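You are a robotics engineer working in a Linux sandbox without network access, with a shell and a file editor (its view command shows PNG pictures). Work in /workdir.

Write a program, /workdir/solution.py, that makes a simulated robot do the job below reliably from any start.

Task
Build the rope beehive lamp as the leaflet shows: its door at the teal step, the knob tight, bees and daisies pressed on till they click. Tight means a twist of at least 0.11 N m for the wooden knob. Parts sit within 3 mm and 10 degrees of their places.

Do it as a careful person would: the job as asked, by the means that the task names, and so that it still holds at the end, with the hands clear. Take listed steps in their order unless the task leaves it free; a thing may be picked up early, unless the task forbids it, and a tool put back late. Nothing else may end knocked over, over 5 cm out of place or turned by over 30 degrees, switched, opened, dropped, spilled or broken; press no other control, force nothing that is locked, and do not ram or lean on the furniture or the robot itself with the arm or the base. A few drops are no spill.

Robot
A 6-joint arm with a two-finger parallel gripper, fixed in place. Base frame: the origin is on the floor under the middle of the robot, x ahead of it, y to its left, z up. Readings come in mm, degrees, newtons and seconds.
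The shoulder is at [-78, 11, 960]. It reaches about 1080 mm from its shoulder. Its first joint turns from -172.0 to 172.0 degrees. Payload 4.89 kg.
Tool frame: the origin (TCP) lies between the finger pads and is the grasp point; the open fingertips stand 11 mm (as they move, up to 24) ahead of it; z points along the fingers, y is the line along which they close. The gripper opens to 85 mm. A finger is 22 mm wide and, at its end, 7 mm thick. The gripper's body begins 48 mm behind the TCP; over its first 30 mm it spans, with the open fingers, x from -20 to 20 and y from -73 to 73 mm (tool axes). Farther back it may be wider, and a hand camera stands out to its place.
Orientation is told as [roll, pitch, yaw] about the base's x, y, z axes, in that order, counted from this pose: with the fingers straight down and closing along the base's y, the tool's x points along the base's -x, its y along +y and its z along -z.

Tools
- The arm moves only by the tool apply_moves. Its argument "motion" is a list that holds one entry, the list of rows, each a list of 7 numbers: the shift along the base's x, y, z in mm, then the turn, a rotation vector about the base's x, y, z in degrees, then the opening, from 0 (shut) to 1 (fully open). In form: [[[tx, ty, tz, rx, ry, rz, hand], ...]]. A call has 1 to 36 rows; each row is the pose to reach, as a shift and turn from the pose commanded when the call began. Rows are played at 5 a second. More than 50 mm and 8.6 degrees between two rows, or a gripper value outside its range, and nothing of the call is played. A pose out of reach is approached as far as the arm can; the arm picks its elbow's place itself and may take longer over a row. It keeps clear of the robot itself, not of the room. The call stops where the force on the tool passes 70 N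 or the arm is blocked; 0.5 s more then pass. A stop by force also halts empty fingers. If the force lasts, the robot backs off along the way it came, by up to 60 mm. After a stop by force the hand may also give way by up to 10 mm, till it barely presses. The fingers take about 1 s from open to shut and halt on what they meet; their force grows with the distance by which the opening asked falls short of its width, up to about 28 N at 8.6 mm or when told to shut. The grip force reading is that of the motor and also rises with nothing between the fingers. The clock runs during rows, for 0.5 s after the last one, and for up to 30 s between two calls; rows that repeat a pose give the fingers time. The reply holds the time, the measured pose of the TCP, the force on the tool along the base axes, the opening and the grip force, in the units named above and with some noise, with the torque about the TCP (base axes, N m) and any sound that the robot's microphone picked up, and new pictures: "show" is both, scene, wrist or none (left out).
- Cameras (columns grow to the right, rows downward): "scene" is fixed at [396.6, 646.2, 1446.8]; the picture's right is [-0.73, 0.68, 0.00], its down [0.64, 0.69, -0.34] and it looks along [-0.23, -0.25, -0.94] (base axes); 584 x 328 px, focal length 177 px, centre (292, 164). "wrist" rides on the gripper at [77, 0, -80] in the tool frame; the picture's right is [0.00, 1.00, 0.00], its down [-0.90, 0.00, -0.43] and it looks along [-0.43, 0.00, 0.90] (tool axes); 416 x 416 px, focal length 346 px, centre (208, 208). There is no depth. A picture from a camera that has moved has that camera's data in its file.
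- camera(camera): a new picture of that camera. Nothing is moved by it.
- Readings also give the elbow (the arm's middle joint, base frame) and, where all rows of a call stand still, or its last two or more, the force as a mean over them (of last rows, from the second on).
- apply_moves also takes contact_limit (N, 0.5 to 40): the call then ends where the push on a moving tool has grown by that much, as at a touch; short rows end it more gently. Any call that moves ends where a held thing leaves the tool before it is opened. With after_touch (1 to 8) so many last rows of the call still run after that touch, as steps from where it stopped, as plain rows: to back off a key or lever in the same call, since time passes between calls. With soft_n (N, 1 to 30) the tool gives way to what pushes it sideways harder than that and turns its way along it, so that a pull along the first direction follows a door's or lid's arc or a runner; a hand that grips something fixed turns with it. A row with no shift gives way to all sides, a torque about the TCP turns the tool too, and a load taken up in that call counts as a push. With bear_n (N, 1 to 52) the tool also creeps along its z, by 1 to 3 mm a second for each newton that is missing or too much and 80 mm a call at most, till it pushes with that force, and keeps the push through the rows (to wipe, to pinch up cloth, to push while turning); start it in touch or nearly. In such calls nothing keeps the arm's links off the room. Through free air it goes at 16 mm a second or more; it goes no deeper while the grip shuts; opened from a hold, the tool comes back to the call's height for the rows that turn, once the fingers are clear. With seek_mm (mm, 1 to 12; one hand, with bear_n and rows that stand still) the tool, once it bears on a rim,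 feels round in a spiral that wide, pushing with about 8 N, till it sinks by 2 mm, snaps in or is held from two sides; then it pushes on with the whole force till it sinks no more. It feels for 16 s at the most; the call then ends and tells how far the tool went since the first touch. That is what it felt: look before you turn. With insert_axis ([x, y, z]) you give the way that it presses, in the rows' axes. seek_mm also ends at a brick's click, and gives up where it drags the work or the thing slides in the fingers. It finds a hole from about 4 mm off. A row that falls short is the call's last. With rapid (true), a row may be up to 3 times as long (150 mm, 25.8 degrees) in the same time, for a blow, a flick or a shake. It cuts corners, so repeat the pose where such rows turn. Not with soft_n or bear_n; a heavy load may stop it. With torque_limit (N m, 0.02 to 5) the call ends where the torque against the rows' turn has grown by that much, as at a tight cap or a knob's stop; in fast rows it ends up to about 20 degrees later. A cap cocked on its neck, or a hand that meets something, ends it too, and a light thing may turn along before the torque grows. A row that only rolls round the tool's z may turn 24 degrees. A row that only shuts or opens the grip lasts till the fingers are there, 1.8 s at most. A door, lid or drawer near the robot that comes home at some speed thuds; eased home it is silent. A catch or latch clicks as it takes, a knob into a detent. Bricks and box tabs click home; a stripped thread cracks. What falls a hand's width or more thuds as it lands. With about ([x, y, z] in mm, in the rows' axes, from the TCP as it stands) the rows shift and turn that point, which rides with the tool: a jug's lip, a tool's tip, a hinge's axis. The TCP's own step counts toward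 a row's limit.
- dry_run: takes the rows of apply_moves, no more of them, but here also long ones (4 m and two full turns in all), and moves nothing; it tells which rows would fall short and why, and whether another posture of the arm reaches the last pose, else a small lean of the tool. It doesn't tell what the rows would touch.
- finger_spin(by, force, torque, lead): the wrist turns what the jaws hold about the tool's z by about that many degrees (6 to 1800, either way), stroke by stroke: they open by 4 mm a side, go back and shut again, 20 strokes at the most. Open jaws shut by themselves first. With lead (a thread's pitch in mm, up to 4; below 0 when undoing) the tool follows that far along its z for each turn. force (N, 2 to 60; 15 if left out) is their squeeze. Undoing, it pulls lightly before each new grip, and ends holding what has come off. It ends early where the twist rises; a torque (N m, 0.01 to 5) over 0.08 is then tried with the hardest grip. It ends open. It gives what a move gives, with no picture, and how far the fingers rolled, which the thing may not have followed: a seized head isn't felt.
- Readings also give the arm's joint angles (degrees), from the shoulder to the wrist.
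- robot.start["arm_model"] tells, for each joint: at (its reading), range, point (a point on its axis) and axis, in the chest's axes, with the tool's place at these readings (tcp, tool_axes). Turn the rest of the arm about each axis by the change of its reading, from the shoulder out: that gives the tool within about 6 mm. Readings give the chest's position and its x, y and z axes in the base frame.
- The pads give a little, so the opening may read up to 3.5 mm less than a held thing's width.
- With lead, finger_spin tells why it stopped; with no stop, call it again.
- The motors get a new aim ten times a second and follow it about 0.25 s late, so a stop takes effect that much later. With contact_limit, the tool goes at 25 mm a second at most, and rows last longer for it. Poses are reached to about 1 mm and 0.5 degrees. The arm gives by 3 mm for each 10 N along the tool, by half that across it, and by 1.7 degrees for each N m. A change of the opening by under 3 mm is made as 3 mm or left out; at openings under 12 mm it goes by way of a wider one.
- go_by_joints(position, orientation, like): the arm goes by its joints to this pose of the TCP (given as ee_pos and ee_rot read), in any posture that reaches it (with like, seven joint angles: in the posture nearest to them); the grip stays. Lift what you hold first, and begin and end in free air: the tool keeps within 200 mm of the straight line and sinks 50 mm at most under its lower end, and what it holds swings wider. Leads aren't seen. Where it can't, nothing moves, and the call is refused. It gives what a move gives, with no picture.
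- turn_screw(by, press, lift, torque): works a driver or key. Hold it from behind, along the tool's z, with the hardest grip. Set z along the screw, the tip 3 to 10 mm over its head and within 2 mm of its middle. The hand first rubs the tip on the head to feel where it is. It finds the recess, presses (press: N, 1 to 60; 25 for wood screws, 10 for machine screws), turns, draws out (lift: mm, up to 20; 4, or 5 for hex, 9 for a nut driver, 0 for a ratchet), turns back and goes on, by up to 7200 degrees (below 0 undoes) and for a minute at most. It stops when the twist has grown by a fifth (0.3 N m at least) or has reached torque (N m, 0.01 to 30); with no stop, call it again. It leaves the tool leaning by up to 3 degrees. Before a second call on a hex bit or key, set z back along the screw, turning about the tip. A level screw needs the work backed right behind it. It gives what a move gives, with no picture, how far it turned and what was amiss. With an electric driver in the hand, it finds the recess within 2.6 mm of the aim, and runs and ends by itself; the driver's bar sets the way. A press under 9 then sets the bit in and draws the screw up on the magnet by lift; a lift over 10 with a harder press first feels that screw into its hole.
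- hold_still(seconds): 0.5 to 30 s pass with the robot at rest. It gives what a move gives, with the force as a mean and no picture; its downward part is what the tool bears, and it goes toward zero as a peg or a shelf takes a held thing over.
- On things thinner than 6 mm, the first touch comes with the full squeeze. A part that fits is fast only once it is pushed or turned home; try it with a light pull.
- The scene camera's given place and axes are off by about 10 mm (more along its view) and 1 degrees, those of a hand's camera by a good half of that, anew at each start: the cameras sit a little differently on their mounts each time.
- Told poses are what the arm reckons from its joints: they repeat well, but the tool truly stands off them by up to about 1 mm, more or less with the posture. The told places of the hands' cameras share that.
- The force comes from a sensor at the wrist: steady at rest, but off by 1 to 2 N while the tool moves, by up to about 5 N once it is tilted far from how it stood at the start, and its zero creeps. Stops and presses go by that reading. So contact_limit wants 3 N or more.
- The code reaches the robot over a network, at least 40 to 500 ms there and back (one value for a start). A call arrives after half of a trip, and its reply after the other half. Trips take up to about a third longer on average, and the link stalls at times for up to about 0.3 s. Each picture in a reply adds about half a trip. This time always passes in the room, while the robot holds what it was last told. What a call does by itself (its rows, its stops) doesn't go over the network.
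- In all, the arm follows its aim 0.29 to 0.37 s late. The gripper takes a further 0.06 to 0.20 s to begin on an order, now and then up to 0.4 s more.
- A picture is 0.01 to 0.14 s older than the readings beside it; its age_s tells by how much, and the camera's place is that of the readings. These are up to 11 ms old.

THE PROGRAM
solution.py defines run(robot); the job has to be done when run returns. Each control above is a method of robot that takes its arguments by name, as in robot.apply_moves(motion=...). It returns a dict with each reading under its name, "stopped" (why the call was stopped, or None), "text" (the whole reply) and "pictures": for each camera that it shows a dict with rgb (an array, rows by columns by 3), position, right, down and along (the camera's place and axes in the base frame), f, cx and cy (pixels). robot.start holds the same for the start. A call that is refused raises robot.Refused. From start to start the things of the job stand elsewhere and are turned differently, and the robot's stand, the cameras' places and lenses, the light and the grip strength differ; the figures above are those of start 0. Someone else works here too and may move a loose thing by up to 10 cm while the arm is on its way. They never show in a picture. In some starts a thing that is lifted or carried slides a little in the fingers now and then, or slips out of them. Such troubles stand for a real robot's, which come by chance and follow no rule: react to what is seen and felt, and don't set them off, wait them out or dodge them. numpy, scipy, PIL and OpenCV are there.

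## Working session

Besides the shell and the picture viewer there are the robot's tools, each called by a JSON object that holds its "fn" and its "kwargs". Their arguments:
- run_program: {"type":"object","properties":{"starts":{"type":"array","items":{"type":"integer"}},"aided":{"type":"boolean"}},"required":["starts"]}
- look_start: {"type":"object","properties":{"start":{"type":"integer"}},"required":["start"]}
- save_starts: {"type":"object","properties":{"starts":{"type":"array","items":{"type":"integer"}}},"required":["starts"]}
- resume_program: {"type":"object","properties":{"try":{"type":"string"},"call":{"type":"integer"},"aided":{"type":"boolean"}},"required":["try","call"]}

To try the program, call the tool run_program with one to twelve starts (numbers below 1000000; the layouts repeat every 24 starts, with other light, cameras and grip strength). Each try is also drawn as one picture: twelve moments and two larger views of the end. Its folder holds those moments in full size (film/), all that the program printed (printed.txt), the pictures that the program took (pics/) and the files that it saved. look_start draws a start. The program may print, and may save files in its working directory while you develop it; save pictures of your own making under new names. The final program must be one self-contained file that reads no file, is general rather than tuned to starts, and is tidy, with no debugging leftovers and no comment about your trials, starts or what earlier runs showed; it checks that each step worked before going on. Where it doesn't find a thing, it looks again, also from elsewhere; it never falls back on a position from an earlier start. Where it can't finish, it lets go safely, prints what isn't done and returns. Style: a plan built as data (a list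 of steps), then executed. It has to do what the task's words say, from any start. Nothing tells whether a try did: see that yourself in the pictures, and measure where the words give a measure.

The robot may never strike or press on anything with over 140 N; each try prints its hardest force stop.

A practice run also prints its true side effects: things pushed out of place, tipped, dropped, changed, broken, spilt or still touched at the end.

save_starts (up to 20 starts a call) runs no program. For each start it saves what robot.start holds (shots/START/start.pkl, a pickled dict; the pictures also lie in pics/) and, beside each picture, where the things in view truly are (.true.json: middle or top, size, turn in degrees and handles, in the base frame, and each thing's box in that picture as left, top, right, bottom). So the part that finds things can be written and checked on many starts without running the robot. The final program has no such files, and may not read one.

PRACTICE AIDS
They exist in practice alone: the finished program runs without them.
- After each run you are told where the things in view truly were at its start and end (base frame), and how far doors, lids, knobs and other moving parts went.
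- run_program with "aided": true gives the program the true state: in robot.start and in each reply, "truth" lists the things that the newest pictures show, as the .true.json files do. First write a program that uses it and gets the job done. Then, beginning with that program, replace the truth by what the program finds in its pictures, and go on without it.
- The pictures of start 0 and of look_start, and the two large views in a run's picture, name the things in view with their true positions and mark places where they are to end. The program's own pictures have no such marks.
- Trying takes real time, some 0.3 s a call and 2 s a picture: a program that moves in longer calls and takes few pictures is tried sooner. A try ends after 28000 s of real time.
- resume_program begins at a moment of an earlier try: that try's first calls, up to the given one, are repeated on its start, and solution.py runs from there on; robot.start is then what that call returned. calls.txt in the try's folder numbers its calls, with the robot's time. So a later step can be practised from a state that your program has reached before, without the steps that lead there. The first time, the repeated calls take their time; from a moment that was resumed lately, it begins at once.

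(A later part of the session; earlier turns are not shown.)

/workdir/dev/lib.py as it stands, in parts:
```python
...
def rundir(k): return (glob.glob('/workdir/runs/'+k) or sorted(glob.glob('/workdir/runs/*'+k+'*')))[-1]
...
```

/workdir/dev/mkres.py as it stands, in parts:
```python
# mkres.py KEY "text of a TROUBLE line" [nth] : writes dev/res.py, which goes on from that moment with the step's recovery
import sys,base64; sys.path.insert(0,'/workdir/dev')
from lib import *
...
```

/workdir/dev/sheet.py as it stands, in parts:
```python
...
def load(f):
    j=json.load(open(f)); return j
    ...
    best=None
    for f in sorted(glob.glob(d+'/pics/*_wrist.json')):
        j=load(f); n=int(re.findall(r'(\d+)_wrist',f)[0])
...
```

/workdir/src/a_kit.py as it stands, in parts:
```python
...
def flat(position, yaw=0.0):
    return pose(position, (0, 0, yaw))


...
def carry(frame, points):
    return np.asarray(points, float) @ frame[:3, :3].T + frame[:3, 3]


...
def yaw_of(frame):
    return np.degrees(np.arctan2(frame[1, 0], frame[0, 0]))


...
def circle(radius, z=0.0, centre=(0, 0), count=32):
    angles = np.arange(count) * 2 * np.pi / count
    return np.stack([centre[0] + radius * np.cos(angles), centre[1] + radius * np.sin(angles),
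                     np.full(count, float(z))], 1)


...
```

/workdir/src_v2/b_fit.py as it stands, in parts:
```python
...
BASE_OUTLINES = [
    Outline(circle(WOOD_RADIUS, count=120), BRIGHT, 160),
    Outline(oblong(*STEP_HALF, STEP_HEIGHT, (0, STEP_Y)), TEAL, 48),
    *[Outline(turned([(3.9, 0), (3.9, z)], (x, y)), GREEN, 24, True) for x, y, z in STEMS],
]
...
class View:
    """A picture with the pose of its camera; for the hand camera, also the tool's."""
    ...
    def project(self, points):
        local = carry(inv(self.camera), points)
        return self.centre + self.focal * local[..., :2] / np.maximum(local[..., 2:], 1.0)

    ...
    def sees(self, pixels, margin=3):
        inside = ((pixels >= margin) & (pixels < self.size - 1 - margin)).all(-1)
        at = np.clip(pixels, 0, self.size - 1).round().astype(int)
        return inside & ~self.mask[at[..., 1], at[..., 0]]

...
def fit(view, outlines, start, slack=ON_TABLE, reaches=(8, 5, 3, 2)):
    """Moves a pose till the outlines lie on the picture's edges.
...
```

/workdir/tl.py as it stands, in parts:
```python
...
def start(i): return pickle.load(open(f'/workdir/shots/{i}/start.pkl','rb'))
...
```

View /workdir/runs/044_start2016/film.png

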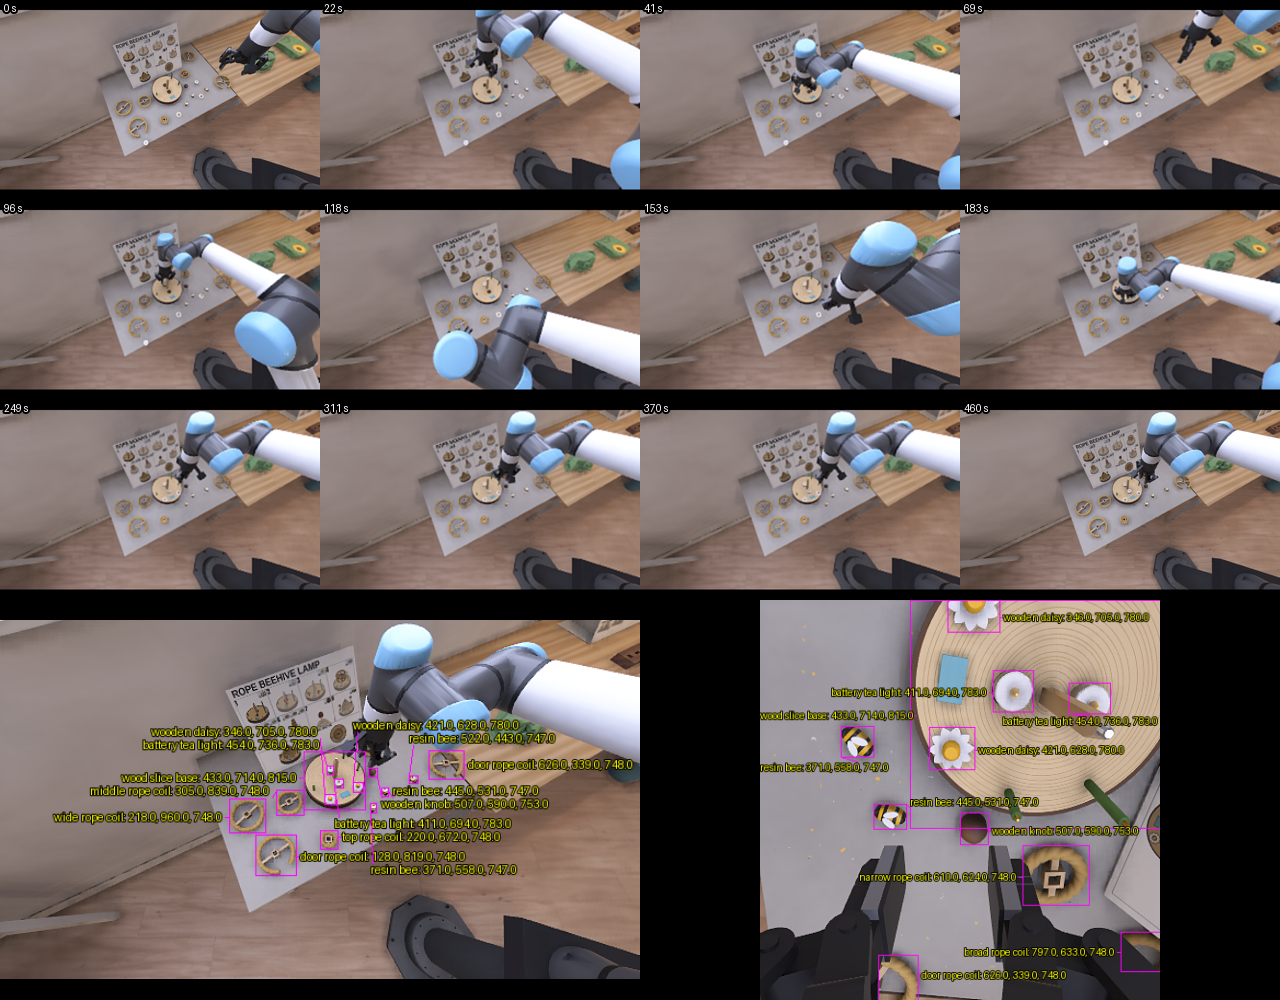

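View /workdir/runs/044_start2022/film.png

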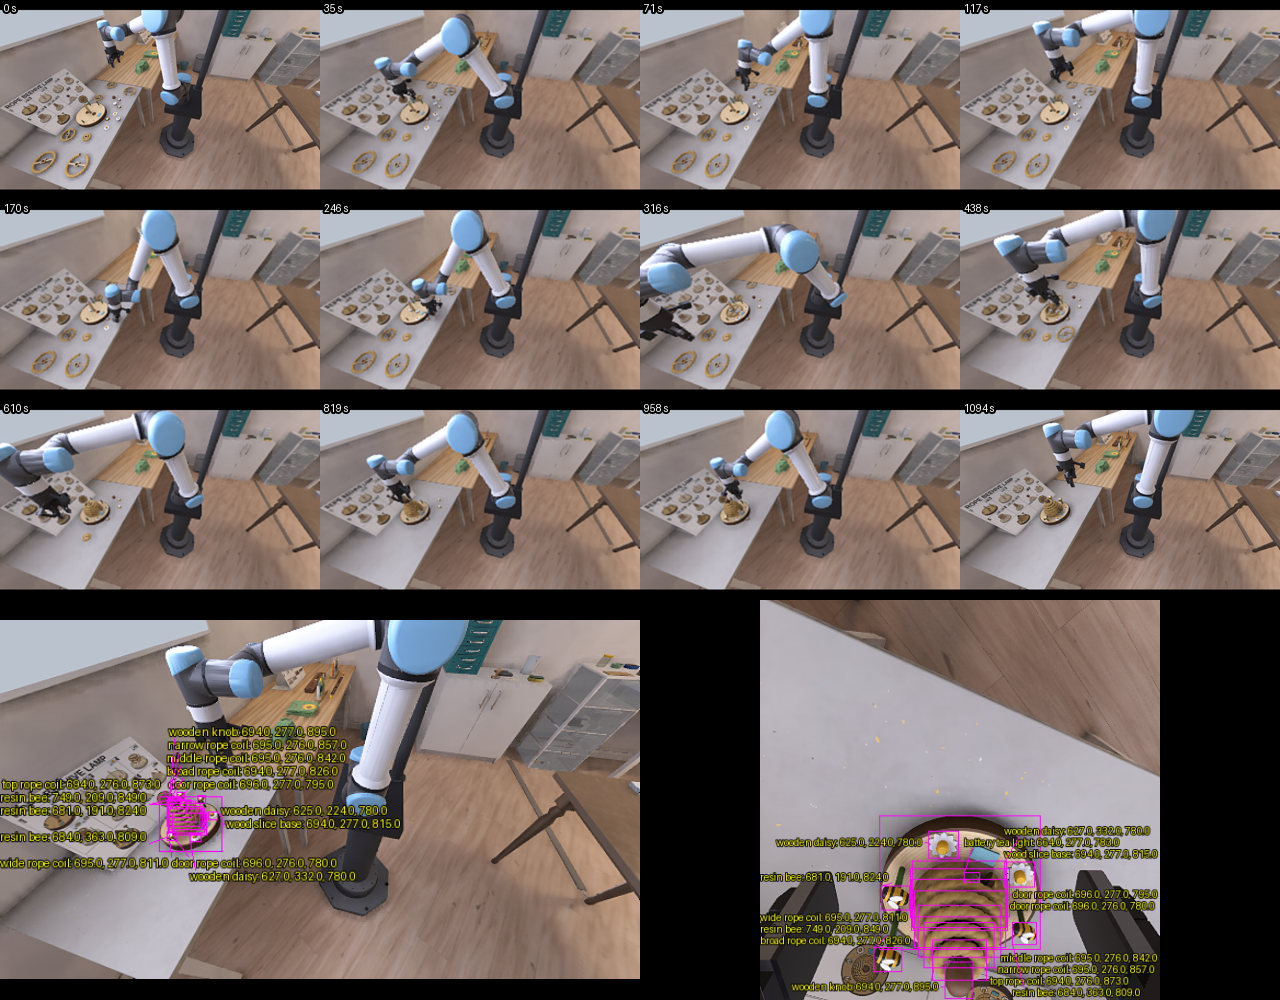

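```bash
cd /workdir && sed -n 84,118p runs/044_start2016/calls.txt | awk '{printf "%s:%s:%s ", $1,$2,substr($4,1,3)}'; echo; for n in 098 102 104 112 115 117; do echo $n $(cat runs/044_start2016/pics/${n}_wrist.json); done; python3 - <<'EOF'
import cv2, numpy as np
ims=[cv2.imread(f'/workdir/runs/044_start2016/pics/{n}_wrist.png') for n in ('098','102','104','112','115','117')]
for im,n in zip(ims,('098','102','104','112','115','117')): cv2.putText(im,n,(4,18),0,.6,(0,0,255),2)
cv2.imwrite('/tmp/d.png',np.vstack([np.hstack(ims[:3]),np.hstack(ims[3:])]))
EOF
cat dev/lib.py; cat dev/rec.py
```

```text
84:173.8:app 85:176.5:app 86:179.1:app 87:180.9:app 88:182.6:app 89:182.9:cam 90:187.3:app 91:187.7:cam 92:191.6:app 93:192.0:cam 94:195.6:app 95:197.4:app 96:199.6:app 97:200.0:cam 98:203.0:app 99:205.2:app 100:205.6:cam 101:209.8:app 102:210.2:cam 103:212.2:app 104:213.8:app 105:216.6:app 106:234.5:app 107:236.1:app 108:238.4:app 109:240.0:app 110:241.8:app 111:244.1:app 112:246.3:app 113:246.7:cam 114:248.8:app 115:249.2:cam 116:252.0:app 117:253.6:app 118:259.7:app 
098 {"position": [214.8, 554.3, 873.6], "right": [-0.4532, 0.8914, 0.0038], "down": [0.8053, 0.4077, 0.4304], "along": [0.3821, 0.1981, -0.9026], "f": 346.2, "cx": 208.0, "cy": 208.0, "age_s": 0.016}
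102 {"position": [215.3, 555.6, 849.1], "right": [-0.4537, 0.8912, -0.0048], "down": [0.8038, 0.4115, 0.4296], "along": [0.3848, 0.1911, -0.903], "f": 346.2, "cx": 208.0, "cy": 208.0, "age_s": 0.043}
104 {"position": [270.8, 698.0, 900.0], "right": [-0.1067, 0.9943, -0.0061], "down": [0.898, 0.099, 0.4287], "along": [0.4269, 0.0402, -0.9035], "f": 346.2, "cx": 208.0, "cy": 208.0, "age_s": 0.043}
112 {"position": [271.0, 699.7, 908.0], "right": [-0.0895, 0.996, -0.0027], "down": [0.8985, 0.0819, 0.4313], "along": [0.4297, 0.0363, -0.9023], "f": 346.2, "cx": 208.0, "cy": 208.0, "age_s": 0.021}
115 {"position": [450.1, 349.3, 1119.9], "right": [-0.9954, 0.0957, -0.0052], "down": [0.0841, 0.8994, 0.4291], "along": [0.0458, 0.4266, -0.9033], "f": 346.2, "cx": 208.0, "cy": 208.0, "age_s": 0.049}
117 {"position": [344.6, 439.6, 1119.4], "right": [-0.2524, 0.9677, 0.0014], "down": [0.8722, 0.2269, 0.4333], "along": [0.419, 0.1105, -0.9012], "f": 346.2, "cx": 208.0, "cy": 208.0, "age_s": 0.029}
import pickle,glob,sys,numpy as np,cv2
np.set_printoptions(precision=2,suppress=True,linewidth=160)
import types
S=types.ModuleType('S'); sys.modules['S']=S
exec(compile(''.join(open(f).read() for f in sorted(glob.glob('/workdir/src/*.py'))),'src','exec'),S.__dict__)
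globals().update({k:v for k,v in S.__dict__.items() if not k.startswith('__')})
def rundir(k): return (glob.glob('/workdir/runs/'+k) or sorted(glob.glob('/workdir/runs/*'+k+'*')))[-1]
def log(k):
    L=pickle.load(open(rundir(k)+'/log.pkl','rb')); ims=[i for f in sorted(glob.glob(rundir(k)+'/ims_*.pkl')) for i in pickle.load(open(f,'rb'))]
    for n,_,r in L:
        if ims and n not in('say','note'):
            for p in (r.get('pictures') or {}).values(): p['rgb']=ims[p['rgb']]
    return L
def toolof(r): return pose(r['ee_pos'])@pose(turn=Rotation.from_euler('xyz',r['ee_rot'],degrees=True).as_rotvec(degrees=True))@hand((0,0,0),0)
def sheet(ims,n=4,size=416,path='/workdir/m.png'):
    ims=[cv2.resize(np.ascontiguousarray(i[:,:,::-1]).clip(0,255).astype(np.uint8),(size,size*i.shape[0]//i.shape[1]),interpolation=cv2.INTER_AREA if size<i.shape[1] else cv2.INTER_CUBIC) for i in ims]
    ims+=[ims[0]*0]*(-len(ims)%n); cv2.imwrite(path,np.vstack([np.hstack(ims[i:i+n]) for i in range(0,len(ims),n)]))
def pics(L):
    out=[];last=None
    for i,(n,k,r) in enumerate(L):
        if n!='say' and 'ee_pos' in r: last=r
        if n=='camera': out.append(dict(i=i,pic=r['pictures'][k['camera']],cam=k['camera'],tool=toolof(last),opening=last['opening'],truth=r.get('truth'),after=L[i+1][2] if i+1<len(L) and L[i+1][0]=='say' else ''))
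    return out
def draw(view,outlines,frame,box=None,S=4,reach=2):
    if box is None:
        c=view.project(frame[:3,3]+[0,0,10]).round().astype(int); box=(c[0]-55,c[1]-55,110)
    x,y,w=box; x=int(np.clip(x,0,view.size[0]-w)); y=int(np.clip(y,0,view.size[1]-w))
    crop=view.rgb[y:y+w,x:x+w]; im=cv2.resize((crop*min(2,230/np.percentile(crop,99))).clip(0,255).astype(np.uint8),None,fx=S,fy=S,interpolation=cv2.INTER_CUBIC)
    for o in outlines:
        for p in trace(view,o,frame)[1]: cv2.circle(im,tuple((((p-[x,y]+.5)*S-.5)*16).astype(int)),14,(255,0,0),-1,cv2.LINE_AA,4)
    return im

def told_mount(s): return inv(toolof(s))@camera_of(s['pictures']['wrist'])
KINDS = {'battery tea light': LIGHT, 'wooden daisy': DAISY, 'resin bee': BEE, 'wooden knob': KNOB, **{k.name.replace(' ', ' rope '): k for k in COILS}}
def pics(L):
    out=[];last=None
    for i,(n,k,r) in enumerate(L):
        if n not in('say','note') and 'ee_pos' in r: last=r
        if n=='camera':
            nxt=[r2 for n2,k2,r2 in L[i+1:i+2] if n2=='say']
            out.append(dict(i=i,pic=r['pictures'][k['camera']],cam=k['camera'],tool=toolof(last),opening=last['opening'],truth=r.get('truth'),after=nxt[0] if nxt else ''))
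    return out
def mount_of(L): return [r['mount'] for n,k,r in L if n=='note' and 'mount' in r][0]
# ---- development only: recorder
import pickle as _pk
_LOG = []; _IMS = []
def _slim(r):
    r = dict(r)
    if r.get('pictures'):
        r['pictures'] = {c: dict(p, rgb=(_IMS.append(np.asarray(p['rgb'], np.uint8)), len(_IMS) - 1)[1]) for c, p in r['pictures'].items()}
    return r
class _Rec:
    def __init__(s, r):
        s._r = r; s.start = r.start; s.Refused = r.Refused; _LOG.append(('start', {}, _slim(r.start)))
    def __getattr__(s, n):
        def f(**k):
            r = getattr(s._r, n)(**k); _LOG.append((n, k, _slim(r))); return r
        return f
def _say(*a):
    _LOG.append(('say', {}, ' '.join(str(x) for x in a)))
def _note(**k):
    _LOG.append(('note', {}, k))
_run = run
def run(robot):
    np.set_printoptions(precision=2, suppress=True, linewidth=160)
    try:
        _run(_Rec(robot))
    finally:
        _pk.dump(_LOG, open('log.pkl', 'wb'))
        for i in range(0, len(_IMS), 60):
            _pk.dump(_IMS[i:i + 60], open('ims_%02d.pkl' % (i // 60), 'wb'))
```

View /tmp/d.png

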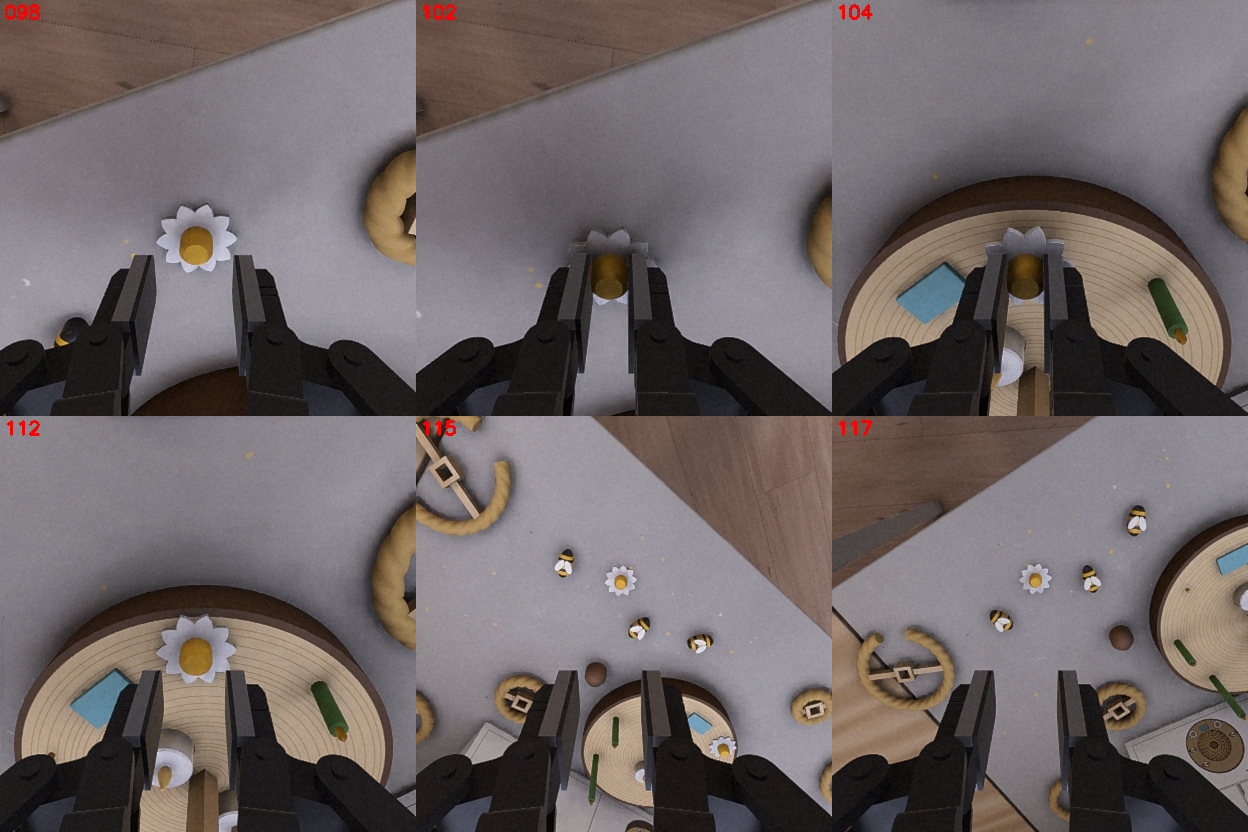

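```bash
cd /workdir && cat > solution.py <<'EOF'
def run(robot):
    print(robot.start["text"])
    print("STOPPED", robot.start["stopped"])
EOF
```

```text
(no output)
```

{"fn": "resume_program", "kwargs": {"try": "044_start2016", "call": 106}}

```text
start 2016: the program ran to its end; ended at 235 s after 0 calls; force stops 0; side effects: skep daisy is still touched; picture: runs/045_start2016/film.png
truly, at the start (base frame, mm): wood slice base middle [433.0, 716.0, 815.0], turned -45.0 degrees; battery tea light middle [557.0, 525.0, 756.0], turned 34.0 degrees; battery tea light middle [54.0, 735.0, 756.0], turned 13.0 degrees; door rope coil middle [128.0, 819.0, 748.0], turned -36.0 degrees; door rope coil middle [626.0, 339.0, 748.0], turned -67.0 degrees; wide rope coil middle [218.0, 960.0, 748.0], turned -25.0 degrees; broad rope coil middle [797.0, 633.0, 748.0], turned 10.0 degrees; middle rope coil middle [305.0, 839.0, 748.0], turned -41.0 degrees; narrow rope coil middle [610.0, 624.0, 748.0], turned -35.0 degrees; top rope coil middle [220.0, 672.0, 748.0], turned 16.0 degrees; wooden knob middle [507.0, 590.0, 753.0], turned -125.0 degrees; resin bee middle [445.0, 531.0, 747.0], turned -146.0 degrees; resin bee middle [371.0, 558.0, 747.0], turned -173.0 degrees; resin bee middle [522.0, 443.0, 747.0], turned -111.0 degrees; wooden daisy middle [283.0, 590.0, 747.0], turned 12.0 degrees; wooden daisy middle [462.0, 470.0, 747.0], turned -179.0 degrees
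truly, at the end (base frame, mm): wood slice base middle [434.0, 717.0, 815.0], turned -45.0 degrees; battery tea light middle [455.0, 739.0, 783.0], turned 163.0 degrees; battery tea light middle [413.0, 696.0, 783.0], turned -17.0 degrees; door rope coil middle [128.0, 819.0, 748.0], turned -36.0 degrees; door rope coil middle [626.0, 339.0, 748.0], turned -67.0 degrees; wide rope coil middle [218.0, 960.0, 748.0], turned -25.0 degrees; broad rope coil middle [797.0, 633.0, 748.0], turned 10.0 degrees; middle rope coil middle [305.0, 839.0, 748.0], turned -41.0 degrees; top rope coil middle [220.0, 672.0, 748.0], turned 16.0 degrees; wooden knob middle [507.0, 590.0, 753.0], turned -125.0 degrees; resin bee middle [445.0, 531.0, 747.0], turned -146.0 degrees; resin bee middle [371.0, 558.0, 747.0], turned -173.0 degrees; wooden daisy middle [348.0, 707.0, 780.0], turned -10.0 degrees; wooden daisy middle [423.0, 631.0, 781.0], turned -159.0 degrees; leaflet middle [592.0, 874.0, 873.0], turned -45.0 degrees
t: 234.5
ee_pos: [422.7, 631.2, 800.0]
ee_rot: [-0.1, 0.5, 87.7]
contact_force: [0.5, -5.1, 9.1]
mean force: [0.21, -1.16, 8.13]
wrist_torque: [-0.06, 0.02, -0.01]
opening: 14.8
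finger_force: 36.5
joint angles: [49.6, 44.0, 0.0, 80.7, 124.4, 90.3, -38.0]
elbow: [246.0, 229.0, 1266.1]
joints allow a turn about the tool's z of: [210.0, -130.0]
the tool went since the first touch: [-0.4, 0.8, -1.0]
chest position: [-0.1, -0.2, 959.9]
chest axes: [[1.0, 0.0, 0.0001], [0.0, 1.0, 0.0003], [-0.0001, -0.0003, 1.0]]
STOPPED None
```

{"fn": "resume_program", "kwargs": {"try": "044_start2016", "call": 107}}

```text
start 2016: the program ran to its end; ended at 236 s after 0 calls; force stops 0; side effects: skep daisy is still touched; picture: runs/046_start2016/film.png
truly, at the start (base frame, mm): wood slice base middle [433.0, 716.0, 815.0], turned -45.0 degrees; battery tea light middle [557.0, 525.0, 756.0], turned 34.0 degrees; battery tea light middle [54.0, 735.0, 756.0], turned 13.0 degrees; door rope coil middle [128.0, 819.0, 748.0], turned -36.0 degrees; door rope coil middle [626.0, 339.0, 748.0], turned -67.0 degrees; wide rope coil middle [218.0, 960.0, 748.0], turned -25.0 degrees; broad rope coil middle [797.0, 633.0, 748.0], turned 10.0 degrees; middle rope coil middle [305.0, 839.0, 748.0], turned -41.0 degrees; narrow rope coil middle [610.0, 624.0, 748.0], turned -35.0 degrees; top rope coil middle [220.0, 672.0, 748.0], turned 16.0 degrees; wooden knob middle [507.0, 590.0, 753.0], turned -125.0 degrees; resin bee middle [445.0, 531.0, 747.0], turned -146.0 degrees; resin bee middle [371.0, 558.0, 747.0], turned -173.0 degrees; resin bee middle [522.0, 443.0, 747.0], turned -111.0 degrees; wooden daisy middle [283.0, 590.0, 747.0], turned 12.0 degrees; wooden daisy middle [462.0, 470.0, 747.0], turned -179.0 degrees
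truly, at the end (base frame, mm): wood slice base middle [434.0, 717.0, 815.0], turned -45.0 degrees; battery tea light middle [455.0, 739.0, 783.0], turned 163.0 degrees; battery tea light middle [413.0, 696.0, 783.0], turned -17.0 degrees; door rope coil middle [128.0, 819.0, 748.0], turned -36.0 degrees; door rope coil middle [626.0, 339.0, 748.0], turned -67.0 degrees; wide rope coil middle [218.0, 960.0, 748.0], turned -25.0 degrees; broad rope coil middle [797.0, 633.0, 748.0], turned 10.0 degrees; middle rope coil middle [305.0, 839.0, 748.0], turned -41.0 degrees; top rope coil middle [220.0, 672.0, 748.0], turned 16.0 degrees; wooden knob middle [507.0, 590.0, 753.0], turned -125.0 degrees; resin bee middle [445.0, 531.0, 747.0], turned -146.0 degrees; resin bee middle [371.0, 558.0, 747.0], turned -173.0 degrees; wooden daisy middle [347.0, 707.0, 780.0], turned -10.0 degrees; wooden daisy middle [423.0, 631.0, 780.0], turned -159.0 degrees; leaflet middle [592.0, 874.0, 873.0], turned -45.0 degrees
t: 236.1
ee_pos: [422.7, 630.9, 799.0]
ee_rot: [-0.1, 0.3, 87.7]
contact_force: [0.3, -4.4, 10.9]
mean force: [0.61, -4.25, 11.13]
wrist_torque: [-0.05, 0.01, 0.03]
opening: 14.8
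finger_force: 36.5
joint angles: [49.6, 44.0, 0.0, 80.9, 124.7, 90.2, -38.2]
elbow: [246.0, 229.0, 1266.1]
joints allow a turn about the tool's z of: [210.0, -130.0]
chest position: [-0.1, -0.2, 959.9]
chest axes: [[1.0, 0.0, 0.0001], [0.0, 1.0, 0.0003], [-0.0001, -0.0003, 1.0]]
heard: snap
STOPPED None
```

{"fn": "resume_program", "kwargs": {"try": "044_start2016", "call": 108}}

```text
start 2016: the program ran to its end; ended at 239 s after 0 calls; force stops 0; side effects: none; picture: runs/047_start2016/film.png
truly, at the start (base frame, mm): wood slice base middle [433.0, 716.0, 815.0], turned -45.0 degrees; battery tea light middle [557.0, 525.0, 756.0], turned 34.0 degrees; battery tea light middle [54.0, 735.0, 756.0], turned 13.0 degrees; door rope coil middle [128.0, 819.0, 748.0], turned -36.0 degrees; door rope coil middle [626.0, 339.0, 748.0], turned -67.0 degrees; wide rope coil middle [218.0, 960.0, 748.0], turned -25.0 degrees; broad rope coil middle [797.0, 633.0, 748.0], turned 10.0 degrees; middle rope coil middle [305.0, 839.0, 748.0], turned -41.0 degrees; narrow rope coil middle [610.0, 624.0, 748.0], turned -35.0 degrees; top rope coil middle [220.0, 672.0, 748.0], turned 16.0 degrees; wooden knob middle [507.0, 590.0, 753.0], turned -125.0 degrees; resin bee middle [445.0, 531.0, 747.0], turned -146.0 degrees; resin bee middle [371.0, 558.0, 747.0], turned -173.0 degrees; resin bee middle [522.0, 443.0, 747.0], turned -111.0 degrees; wooden daisy middle [283.0, 590.0, 747.0], turned 12.0 degrees; wooden daisy middle [462.0, 470.0, 747.0], turned -179.0 degrees
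truly, at the end (base frame, mm): wood slice base middle [434.0, 717.0, 815.0], turned -45.0 degrees; battery tea light middle [455.0, 739.0, 783.0], turned 163.0 degrees; battery tea light middle [413.0, 696.0, 783.0], turned -17.0 degrees; door rope coil middle [128.0, 819.0, 748.0], turned -36.0 degrees; door rope coil middle [626.0, 339.0, 748.0], turned -67.0 degrees; wide rope coil middle [218.0, 960.0, 748.0], turned -25.0 degrees; broad rope coil middle [797.0, 633.0, 748.0], turned 10.0 degrees; middle rope coil middle [305.0, 839.0, 748.0], turned -41.0 degrees; top rope coil middle [220.0, 672.0, 748.0], turned 16.0 degrees; wooden knob middle [507.0, 590.0, 753.0], turned -125.0 degrees; resin bee middle [445.0, 531.0, 747.0], turned -146.0 degrees; resin bee middle [371.0, 558.0, 747.0], turned -173.0 degrees; wooden daisy middle [347.0, 707.0, 780.0], turned -10.0 degrees; wooden daisy middle [423.0, 631.0, 780.0], turned -159.0 degrees; leaflet middle [592.0, 874.0, 873.0], turned -45.0 degrees
t: 238.4
ee_pos: [422.8, 630.8, 799.0]
ee_rot: [0.0, 0.2, 87.8]
contact_force: [0.2, -0.2, 0.6]
mean force: [0.41, -0.21, 0.54]
wrist_torque: [0.04, 0.03, 0.0]
opening: 24.4
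finger_force: 0.1
joint angles: [49.5, 43.9, 0.0, 81.0, 124.8, 90.1, -38.3]
elbow: [246.0, 229.0, 1266.1]
joints allow a turn about the tool's z of: [210.0, -130.0]
chest position: [-0.0, 0.1, 959.9]
chest axes: [[1.0, 0.0, 0.0], [0.0, 1.0, 0.0], [0.0, 0.0, 1.0]]
STOPPED None
```

{"fn": "resume_program", "kwargs": {"try": "044_start2016", "call": 109}}

```text
start 2016: the program ran to its end; ended at 240 s after 0 calls; force stops 0; side effects: none; picture: runs/048_start2016/film.png
truly, at the start (base frame, mm): wood slice base middle [433.0, 716.0, 815.0], turned -45.0 degrees; battery tea light middle [557.0, 525.0, 756.0], turned 34.0 degrees; battery tea light middle [54.0, 735.0, 756.0], turned 13.0 degrees; door rope coil middle [128.0, 819.0, 748.0], turned -36.0 degrees; door rope coil middle [626.0, 339.0, 748.0], turned -67.0 degrees; wide rope coil middle [218.0, 960.0, 748.0], turned -25.0 degrees; broad rope coil middle [797.0, 633.0, 748.0], turned 10.0 degrees; middle rope coil middle [305.0, 839.0, 748.0], turned -41.0 degrees; narrow rope coil middle [610.0, 624.0, 748.0], turned -35.0 degrees; top rope coil middle [220.0, 672.0, 748.0], turned 16.0 degrees; wooden knob middle [507.0, 590.0, 753.0], turned -125.0 degrees; resin bee middle [445.0, 531.0, 747.0], turned -146.0 degrees; resin bee middle [371.0, 558.0, 747.0], turned -173.0 degrees; resin bee middle [522.0, 443.0, 747.0], turned -111.0 degrees; wooden daisy middle [283.0, 590.0, 747.0], turned 12.0 degrees; wooden daisy middle [462.0, 470.0, 747.0], turned -179.0 degrees
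truly, at the end (base frame, mm): wood slice base middle [434.0, 717.0, 815.0], turned -45.0 degrees; battery tea light middle [455.0, 739.0, 783.0], turned 163.0 degrees; battery tea light middle [413.0, 696.0, 783.0], turned -17.0 degrees; door rope coil middle [128.0, 819.0, 748.0], turned -36.0 degrees; door rope coil middle [626.0, 339.0, 748.0], turned -67.0 degrees; wide rope coil middle [218.0, 960.0, 748.0], turned -25.0 degrees; middle rope coil middle [305.0, 839.0, 748.0], turned -41.0 degrees; top rope coil middle [220.0, 672.0, 748.0], turned 16.0 degrees; wooden knob middle [507.0, 590.0, 753.0], turned -125.0 degrees; resin bee middle [445.0, 531.0, 747.0], turned -146.0 degrees; resin bee middle [371.0, 558.0, 747.0], turned -173.0 degrees; wooden daisy middle [347.0, 707.0, 780.0], turned -10.0 degrees; wooden daisy middle [423.0, 631.0, 780.0], turned -159.0 degrees; leaflet middle [592.0, 874.0, 873.0], turned -45.0 degrees
t: 240.0
ee_pos: [421.5, 632.2, 820.7]
ee_rot: [0.0, 0.2, 87.8]
contact_force: [0.0, -0.1, -0.2]
mean force: [0.0, -0.35, 0.03]
wrist_torque: [0.02, 0.01, -0.03]
opening: 24.4
finger_force: 0.1
joint angles: [49.7, 42.4, 0.0, 80.2, 122.4, 90.1, -38.1]
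elbow: [240.0, 223.0, 1274.1]
joints allow a turn about the tool's z of: [210.0, -130.0]
chest position: [-0.0, 0.1, 959.9]
chest axes: [[1.0, 0.0, 0.0], [0.0, 1.0, 0.0], [0.0, 0.0, 1.0]]
STOPPED None
```

```bash
cd /workdir && cp dev/final_v24.py solution.py
```

```text
(no output)
```

```bash
cd /workdir && cat > dev/basetrack.py <<'EOF'
import sys,json,re; sys.path.insert(0,'/workdir/dev')
from lib import *
d=rundir(sys.argv[1]); poses=[flat((float(x),float(y),772),float(a)) for x,y,a in (s.split(',') for s in sys.argv[2:])]
for f in sorted(glob.glob(d+'/pics/*_wrist.json')):
    j=json.load(open(f)); j['rgb']=cv2.imread(f.replace('.json','.png'))[:,:,::-1]
    v=View(j); 
    if v.sees(v.project(carry(poses[0],circle(104)))).mean()<.5: continue
    fr,sh=max((fit(v,BASE_OUTLINES[:2],p,(20,20,5,1,1,10),(20,12,8,5,3,2)) for p in poses),key=lambda r:r[1])
    if sh>.35: print(f[-14:-11],'%.0f %.0f %.0f sh%.2f camz %.0f'%(fr[0,3],fr[1,3],yaw_of(fr),sh,j['position'][2]),end=' | ')
EOF
python3 dev/basetrack.py 044_start2022 713,300,-90 694,277,-91; echo; awk '{printf "%s:%s:%s ", $1,$2,substr($4,1,3)}' runs/044_start2022/calls.txt | cut -c1-4200
```

```text
005 718 301 -90 sh0.98 camz 1120 | 008 717 301 -90 sh0.90 camz 1080 | 011 717 301 -90 sh0.91 camz 1080 | 013 716 297 -90 sh0.95 camz 1004 | 016 712 297 -90 sh0.99 camz 1069 | 019 718 303 -90 sh0.95 camz 1005 | 021 715 305 -90 sh0.99 camz 1070 | 024 697 281 -91 sh0.91 camz 962 | 027 696 273 -91 sh0.87 camz 963 | 033 700 277 -91 sh0.98 camz 1122 | 035 700 277 -91 sh0.90 camz 1079 | 038 699 277 -91 sh0.90 camz 1079 | 040 698 273 -91 sh0.95 camz 1005 | 043 693 273 -91 sh0.99 camz 1069 | 046 700 279 -91 sh0.95 camz 1006 | 048 696 281 -91 sh0.99 camz 1069 | 051 697 281 -91 sh0.87 camz 962 | 054 696 273 -91 sh0.85 camz 962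 | 059 700 278 -91 sh0.95 camz 1120 | 061 699 278 -91 sh0.80 camz 1120 | 064 699 278 -91 sh1.00 camz 1120 | 069 698 276 -90 sh0.74 camz 1120 | 071 700 279 -91 sh0.94 camz 1120 | 074 698 274 -91 sh0.92 camz 1119 | 086 692 280 -79 sh0.52 camz 882 | 092 692 280 -86 sh0.66 camz 909 | 094 699 281 -91 sh0.98 camz 1120 | 097 698 276 -91 sh0.63 camz 1120 | 107 699 275 -91 sh0.80 camz 882 | 113 699 275 -91 sh0.80 camz 908 | 115 699 280 -91 sh1.00 camz 1120 | 118 699 275 -91 sh0.88 camz 1120 | 139 699 281 -91 sh0.86 camz 1120 | 141 698 276 -91 sh0.86 camz 1120 | 164 699 277 -91 sh0.53 camz 1120 | 177 697 281 -91 sh0.59 camz 1011 | 183 697 281 -91 sh0.90 camz 1011 | 198 693 274 -91 sh0.59 camz 1012 | 205 693 274 -91 sh0.90 camz 1012 | 228 699 279 -91 sh0.82 camz 1119 | 235 680 278 -96 sh0.57 camz 1036 | 240 699 276 -91 sh0.87 camz 1120 | 250 697 281 -91 sh0.62 camz 1010 | 256 697 281 -91 sh0.84 camz 1010 | 270 697 281 -91 sh0.71 camz 1009 | 277 697 281 -91 sh0.85 camz 1009 | 281 698 275 -89 sh0.97 camz 1120 | 291 697 281 -91 sh0.78 camz 1010 | 297 697 281 -91 sh0.83 camz 1010 | 299 699 279 -90 sh0.88 camz 1120 | 311 697 281 -91 sh0.77 camz 1014 | 317 697 281 -91 sh0.83 camz 1013 | 322 699 276 -91 sh0.95 camz 1120 | 331 698 275 -91 sh0.80 camz 1005 | 336 698 275 -91 sh0.86 camz 1002 | 339 699 279 -91 sh0.77 camz 1120 | 350 699 276 -91 sh0.84 camz 1009 | 378 698 279 -91 sh0.94 camz 1032 | 380 699 280 -91 sh0.76 camz 1120 | 382 697 276 -91 sh0.78 camz 1120 | 392 693 274 -93 sh0.69 camz 927 | 402 693 273 -93 sh0.66 camz 931 | 404 699 280 -91 sh0.63 camz 1119 | 425 699 281 -91 sh0.83 camz 1119 | 427 698 276 -91 sh0.70 camz 1119 | 444 700 278 -91 sh0.71 camz 1119 | 446 699 277 -91 sh0.67 camz 1035 | 448 698 280 -91 sh0.83 camz 1036 | 450 696 275 -91 sh0.63 camz 1035 | 452 699 281 -91 sh0.88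 camz 1120 | 454 698 276 -91 sh0.81 camz 1120 | 464 697 281 -90 sh0.55 camz 967 | 474 696 281 -90 sh0.61 camz 971 | 
1:1.4:app 2:3.0:app 3:3.5:cam 4:8.5:app 5:9.0:cam 6:11.6:app 7:12.0:cam 8:14.6:app 9:15.0:cam 10:18.5:app 11:18.9:cam 12:22.4:app 13:22.8:cam 14:28.2:app 15:28.5:cam 16:32.1:app 17:32.5:cam 18:35.0:app 19:35.5:cam 20:41.5:app 21:41.9:cam 22:43.9:app 23:45.4:app 24:45.8:cam 25:51.5:app 26:52.0:cam 27:54.7:app 28:55.1:cam 29:57.4:app 30:57.9:cam 31:61.3:app 32:61.7:cam 33:65.2:app 34:65.7:cam 35:71.0:app 36:71.4:cam 37:75.1:app 38:75.5:cam 39:78.1:app 40:78.5:cam 41:84.5:app 42:84.9:cam 43:87.3:app 44:88.8:app 45:92.1:app 46:92.5:cam 47:95.7:app 48:96.1:cam 49:99.4:app 50:99.8:cam 51:104.2:app 52:104.6:cam 53:108.0:app 54:108.5:cam 55:112.1:app 56:112.6:cam 57:117.0:app 58:117.5:cam 59:121.7:app 60:123.9:app 61:126.2:app 62:126.6:cam 63:130.4:app 64:132.4:app 65:132.8:cam 66:139.9:app 67:140.4:cam 68:142.2:app 69:145.5:app 70:147.3:app 71:148.9:app 72:149.3:cam 73:154.1:app 74:154.5:cam 75:158.4:app 76:158.8:cam 77:161.8:app 78:163.6:app 79:165.9:app 80:166.3:cam 81:170.1:app 82:172.1:app 83:172.5:cam 84:176.5:app 85:176.9:cam 86:178.7:app 87:181.7:app 88:183.6:app 89:185.2:app 90:185.7:cam 91:190.5:app 92:191.1:cam 93:194.9:app 94:195.4:cam 95:198.3:app 96:200.1:app 97:202.3:app 98:202.8:cam 99:205.9:app 100:208.2:app 101:208.6:cam 102:212.2:app 103:212.7:cam 104:214.7:app 105:216.3:app 106:218.9:app 107:221.8:app 108:223.8:app 109:225.4:app 110:225.8:cam 111:230.8:app 112:231.2:cam 113:235.1:app 114:235.5:cam 115:238.3:app 116:240.1:app 117:242.2:app 118:242.6:cam 119:245.6:app 120:247.7:app 121:248.1:cam 122:251.4:app 123:251.7:cam 124:253.8:app 125:255.3:app 126:258.4:app 127:260.1:app 128:261.6:app 129:263.2:app 130:264.8:app 131:267.1:app 132:268.7:app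 133:269.0:cam 134:272.6:app 135:273.1:cam 136:277.2:app 137:277.6:cam 138:281.4:app 139:283.2:app 140:285.4:app 141:285.9:cam 142:288.9:app 143:291.0:app 144:291.4:cam 145:297.0:app 146:297.4:cam 147:299.2:app 148:305.6:app 149:308.0:app 150:310.0:app 151:311.8:app 152:312.2:cam 153:315.7:app 154:316.1:cam 155:320.1:app 156:320.4:cam 157:323.3:app 158:324.9:app 159:327.0:app 160:327.5:cam 161:330.5:app 162:332.7:app 163:333.1:cam 164:339.1:app 165:339.5:cam 166:341.3:app 167:347.7:app 168:350.1:app 169:352.1:app 170:354.0:app 171:354.4:cam 172:360.1:app 173:361.7:app 174:362.2:cam 175:366.1:app 176:366.4:cam 177:369.7:app 178:371.3:app 179:378.7:app 180:382.4:app 181:384.4:app 182:386.2:app 183:391.9:app 184:393.4:app 185:396.8:app 186:398.4:app 187:400.4:app 188:402.2:app 189:404.4:app 190:406.8:app 191:409.0:app 192:409.4:cam 193:415.9:app 194:416.3:cam 195:419.3:app 196:419.7:cam 197:423.8:app 198:424.3:cam 199:437.5:app 200:438.0:cam 201:441.9:app 202:442.3:cam 203:445.0:app 204:447.4:app 205:449.6:app 206:450.0:cam 207:452.9:app 208:455.1:app 209:455.5:cam 210:461.3:app 211:461.7:cam 212:463.6:app 213:470.1:app 214:472.4:app 215:474.4:app 216:476.2:app 217:476.7:cam 218:480.2:app 219:480.6:cam 220:484.5:app 221:484.9:cam 222:490.9:app 223:492.5:app 224:494.7:app 225:495.1:cam 226:498.2:app 227:500.1:app 228:500.5:cam 229:506.5:app 230:506.9:cam 231:508.7:app 232:514.8:app 233:517.5:app 234:519.3:app 235:521.0:app 236:521.5:cam 237:524.2:app 238:524.5:cam 239:528.6:app 240:528.9:cam 241:532.6:app 242:534.3:app 243:536.5:app 244:536.9:cam 245:539.9:app 246:541.8:app 247:542.2:cam 248:549.3:app 249:549.7:cam 250:551.5:app 251:556.4:app 252:559.1:app 253:561.1:app 254:562.9:app 255:563.4:cam 256:566.4:app 257:566.8:cam 258:570.9:app 259:571.2:cam 260:574.3:app 261:576.1:app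 262:578.2:app 263:578.6:cam 264:581.6:app 265:583.6:app 266:584.1:cam 267:589.7:app 268:590.2:cam 269:592.0:app 270:596.0:app 271:598.6:app 272:600.4:app 273:602.3:app 274:602.7:cam 275:605.5:app 276:606.0:cam 277:609.8:app 278:610.2:cam 279:613.1:app 280:615.3:app 281:617.5:app 282:617.8:cam 283:620.8:app 284:623.4:app 285:623.8:cam 286:628.2:app 287:628.7:cam 288:630.5:app 289:638.0:app 290:639.9:app 291:641.5:app 292:641.9:cam 293:644.9:app 294:645.3:cam 295:649.2:app 296:649.7:cam 297:653.4:app 298:655.4:app 299:657.6:app 300:658.0:cam 301:661.6:app 302:664.2:app 303:664.7:cam 304:669.3:app 305:669.7:cam 306:671.7:app 307:673.2:app 308:675.5:app 309:677.6:app 310:679.9:app 311:749.7:fin 312:819.0
```

```bash
cd /workdir && grep -n "def move" -A 36 src/d_arm.py && grep -n "^class Builder" -A 4 src/e_job.py && sed -n '/def press_on/,$p' src/e_job.py && cat dev/sub.py dev/show.py
```

```text
103:    def move(self, *goals, pace=45.0):
104-        """Goes through free air by way of these poses and comes to rest at the last."""
105-        poses = []
106-        for goal in goals:
107-            poses += self.way(poses[-1] if poses else self.aim, goal, pace)
108-        while poses:
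109-            count = 30
110-            while count > 1 and max(np.linalg.norm(turn_of(step @ inv(self.aim))) for step in poses[:count]) > 165:
111-                count -= 1
112-            rows, poses = poses[:count], poses[count:]
113-            stopped = self.play(rows if poses else rows + rows[-1:] * 2)
114-            if stopped:
115-                raise Trouble(f"a move was stopped: {stopped}")
116-        # The joints have some play, so a reading corrects the reckoned command only in part.
117-        miss = inv(self.aim) @ self.tool
118-        if np.linalg.norm(miss[:3, 3]) > 5:
119-            self.aim = self.tool
120-            raise Trouble("a move fell short")
121-        self.aim = self.aim @ pose(0.3 * miss[:3, 3], 0.3 * turn_of(miss))
122-
123-    def feel(self, goal, limit=4.0, pace=2.0):
124-        """Goes slowly to a pose; tells whether a touch ended the move."""
125-        poses = self.way(self.aim, goal, pace)
126-        while poses:
127-            rows, poses = poses[:33], poses[33:]
128-            if self.play(rows if poses else rows + rows[-1:] * 2, contact_limit=limit):
129-                return True
130-        return False
131-
132-    def set_opening(self, opening):
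133-        if opening > self.opening:
134-            self.hold = 0.0
135-        self.grip = float(np.clip(opening / FULL_OPENING, 0, 1))
136-        self.play([self.aim] * 3)
137-
138-    def spin(self, **options):
139-        """Turns what the fingers hold; they end open."""
574:class Builder(Handler):
575-    """Carries out the plan's steps."""
576-
577-    def choose_grasp(self, step, part):
578-        """The cheapest way to grip a part and fit it: (its cost, cost of the grip alone, grasp, heading)."""
    def press_on(self, step):
        """Finds the pin with the part's hole and presses till it clicks."""
        arm = self.arm
        arm.set_opening(0)
        arm.sounds = ""
        for _ in range(3):
            if self.touch_down(step) > 2.5:
                arm.play([arm.aim] * 5, bear_n=14, seek_mm=3.5)
                _say('  seek', (inv(self.seat(step)) @ arm.tool @ self.held.frame)[:3, 3], arm.force, arm.sounds)
            for _ in range(8):
                if "snap" in arm.sounds or not -3 < self.height_over_seat(step) < 4.5:
                    break
                arm.play([raised(arm.aim, -1.5)] * 3)
                _say('  press', '%.2f' % self.height_over_seat(step), arm.force, arm.sounds)
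            if "snap" in arm.sounds:
                return self.let_go()
        raise Trouble(f"the {step.kind.name} does not click")

    def screw_on(self, step):
        """Starts the knob on its thread, runs it down and tightens it."""
        arm = self.arm
        arm.set_opening(0)
        for offset in SEARCH:
            if self.touch_down(step, offset) < entry_of(step) + 1.5:
                arm.play([arm.aim @ pose(turn=(0, 0, angle)) for angle in (0, 0, 5, 10, 15, 20)], bear_n=5)
                self.held.frame = self.held.frame @ flat((0, 0, 0), 20)
                if arm.feel(raised(arm.aim, 5), 3.5, 1):
                    break
        else:
            raise Trouble("the knob does not catch on its thread")
        _knob = self.held.frame
        self.held = None
        for _ in range(8):
            stopped = arm.spin(by=900, lead=THREAD_PITCH, torque=0.05, force=20)["stopped"]
            _say('  spin', (inv(self.base) @ arm.tool @ _knob)[:3, 3], stopped)
            if stopped and self.tighten():
                return
        raise Trouble("the knob does not come tight")

    def tighten(self):
        """Turns the knob on in small steps; tells whether the twist rose well past the one called for."""
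        arm = self.arm
        arm.move(arm.aim @ pose(turn=(0, 0, -40)))
        zero = arm.twist()
        arm.set_opening(0)
        tight = False
        for stroke in range(24):
            arm.play([raised(arm.aim, -2.5 if stroke == 12 else 0) @ pose(turn=(0, 0, 3))] * 3)
            _say('  twist', arm.reply['wrist_torque'][2], zero, arm.force)
            tight = arm.reply["wrist_torque"][2] - zero > 1.5 * KNOB_TORQUE and arm.twist() - zero > 1.4 * KNOB_TORQUE
            if tight:
                break
        arm.set_opening(KNOB.gape)
        return tight

    def sits(self, step, frame):
        """Whether a part with this pose is in the step's seat."""
        miss = inv(self.seat(step)) @ frame
        turn = wrap(yaw_of(miss), 360 / step.kind.symmetry) if step.kind.symmetry else 0
        return np.hypot(*miss[:2, 3]) < 3 and -6 < miss[2, 3] < 3 and max(tilt_of(miss), abs(turn)) < 10

    def look_at_seat(self, step):
        """Finds the step's part in or over its seat, by a picture from here or else by closer study; or gives None."""
        view, seat, top = self.arm.look(), self.seat(step), step.seat[2] + step.kind.height + 3
        if step.kind.family == "coil" and top < POST_HEIGHT:
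            view.hide(carry(self.base, np.vstack([oblong(5, 5, z) for z in (top, POST_HEIGHT)])))
        frame, share = fit(view, OUTLINES[step.kind.family], seat, (0.5, 0.5, 10, 1, 1, 10))
        _say('  inspect', (inv(self.seat(step)) @ frame)[:3, 3], turn_of(inv(self.seat(step)) @ frame), '%.2f' % share)
        if share > 0.5 and self.sits(step, frame):
            return Part(step.kind, frame)
        self.refind_base()
        parts = [self.examine(step.kind, raised(self.seat(step), height)[:3, 3])
                 for height in np.arange(0, entry_of(step) + 20, 80)]
        return max(filter(None, parts), key=lambda part: part.merit, default=None)

    def inspect(self, step):
        """Draws the hand away and checks that the part sits in its place."""
        arm, kind = self.arm, step.kind
        arm.move(raised(arm.aim, max(kind.height, entry_of(step) - slide_of(step)) + 12))
        part = self.look_at_seat(step)
        if part is None or not self.sits(step, part.frame):
            self.hover(self.seat(step)[:3, 3])
            raise Trouble(f"the {kind.name} is not in its seat")

    def withdraw(self):
        """Sets down what the fingers still hold and raises the hand; gives the place where the part should be."""
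        arm = self.arm
        place = arm.tool[:3, 3] if self.lead is None else self.lead
        try:
            if self.held is not None and arm.hold:
                self.ease_up(10)
                place = self.put_down()
        finally:
            self.held = None
            arm.set_opening(max(arm.opening + 9, 26))
            arm.move(arm.aim @ pose((0, 0, -25)), self.overhead(arm.aim))
        return place

    def recover(self, step):
        """Finds the step's part again after trouble; tells whether it has come to its seat nevertheless."""
        place = self.withdraw()
        self.refind_base()
        seat = self.seat(step)[:3, 3]
        if apart(place, seat) < 25:
            self.hover(seat)
            part = self.look_at_seat(step)
            if part and step.action == "set_in" and self.sits(step, part.frame):
                return True
            if part and part.frame[2, 3] > seat[2] - 4:
                place = self.relocate(part)
        self.retrieve(step.kind, place)
        return False

    def complete(self, step):
        """Performs a step; after trouble it retrieves the part and begins anew."""
        for attempt in range(ATTEMPTS):
            try:
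                if not (attempt and self.recover(step)):
                    self.take(step)
                    self.line_up(step)
                    getattr(self, step.action)(step)
                    self.inspect(step)
                return self.done.append(step)
            except Trouble as trouble:
                _say('TROUBLE', step.name, trouble)
                print(f"{step.name}: {trouble}")
        raise Trouble(f"the {step.name} could not be fitted")


def run(robot):
    builder = Builder(robot)
    try:
        builder.take_stock([step.kind for step in PLAN])
        for step in PLAN:
            builder.complete(step)
        builder.open_up()
        builder.travel(next(builder.survey_poses()), SURVEY_HEIGHT)
        print("The lamp is built.")
    except Exception as trouble:
        print(f"Stopped: {trouble}. Not done:", ", ".join(step.name for step in PLAN if step not in builder.done))
        if builder.table is not None:
            with suppress(Trouble):
                builder.withdraw()
def sub(path, *pairs):
    s=open('/workdir/'+path).read()
    for a,b in pairs:
        assert s.count(a)==1,(path,a,s.count(a))
        s=s.replace(a,b)
    open('/workdir/'+path,'w').write(s)
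import pickle,sys,glob
d=sorted(glob.glob('/workdir/runs/*'+sys.argv[1]+'*'))[-1] if len(sys.argv)>1 else sorted(glob.glob('/workdir/runs/*'))[-1]
print(d)
for n,k,r in pickle.load(open(d+'/log.pkl','rb')):
    if n=='say': print(r)
```

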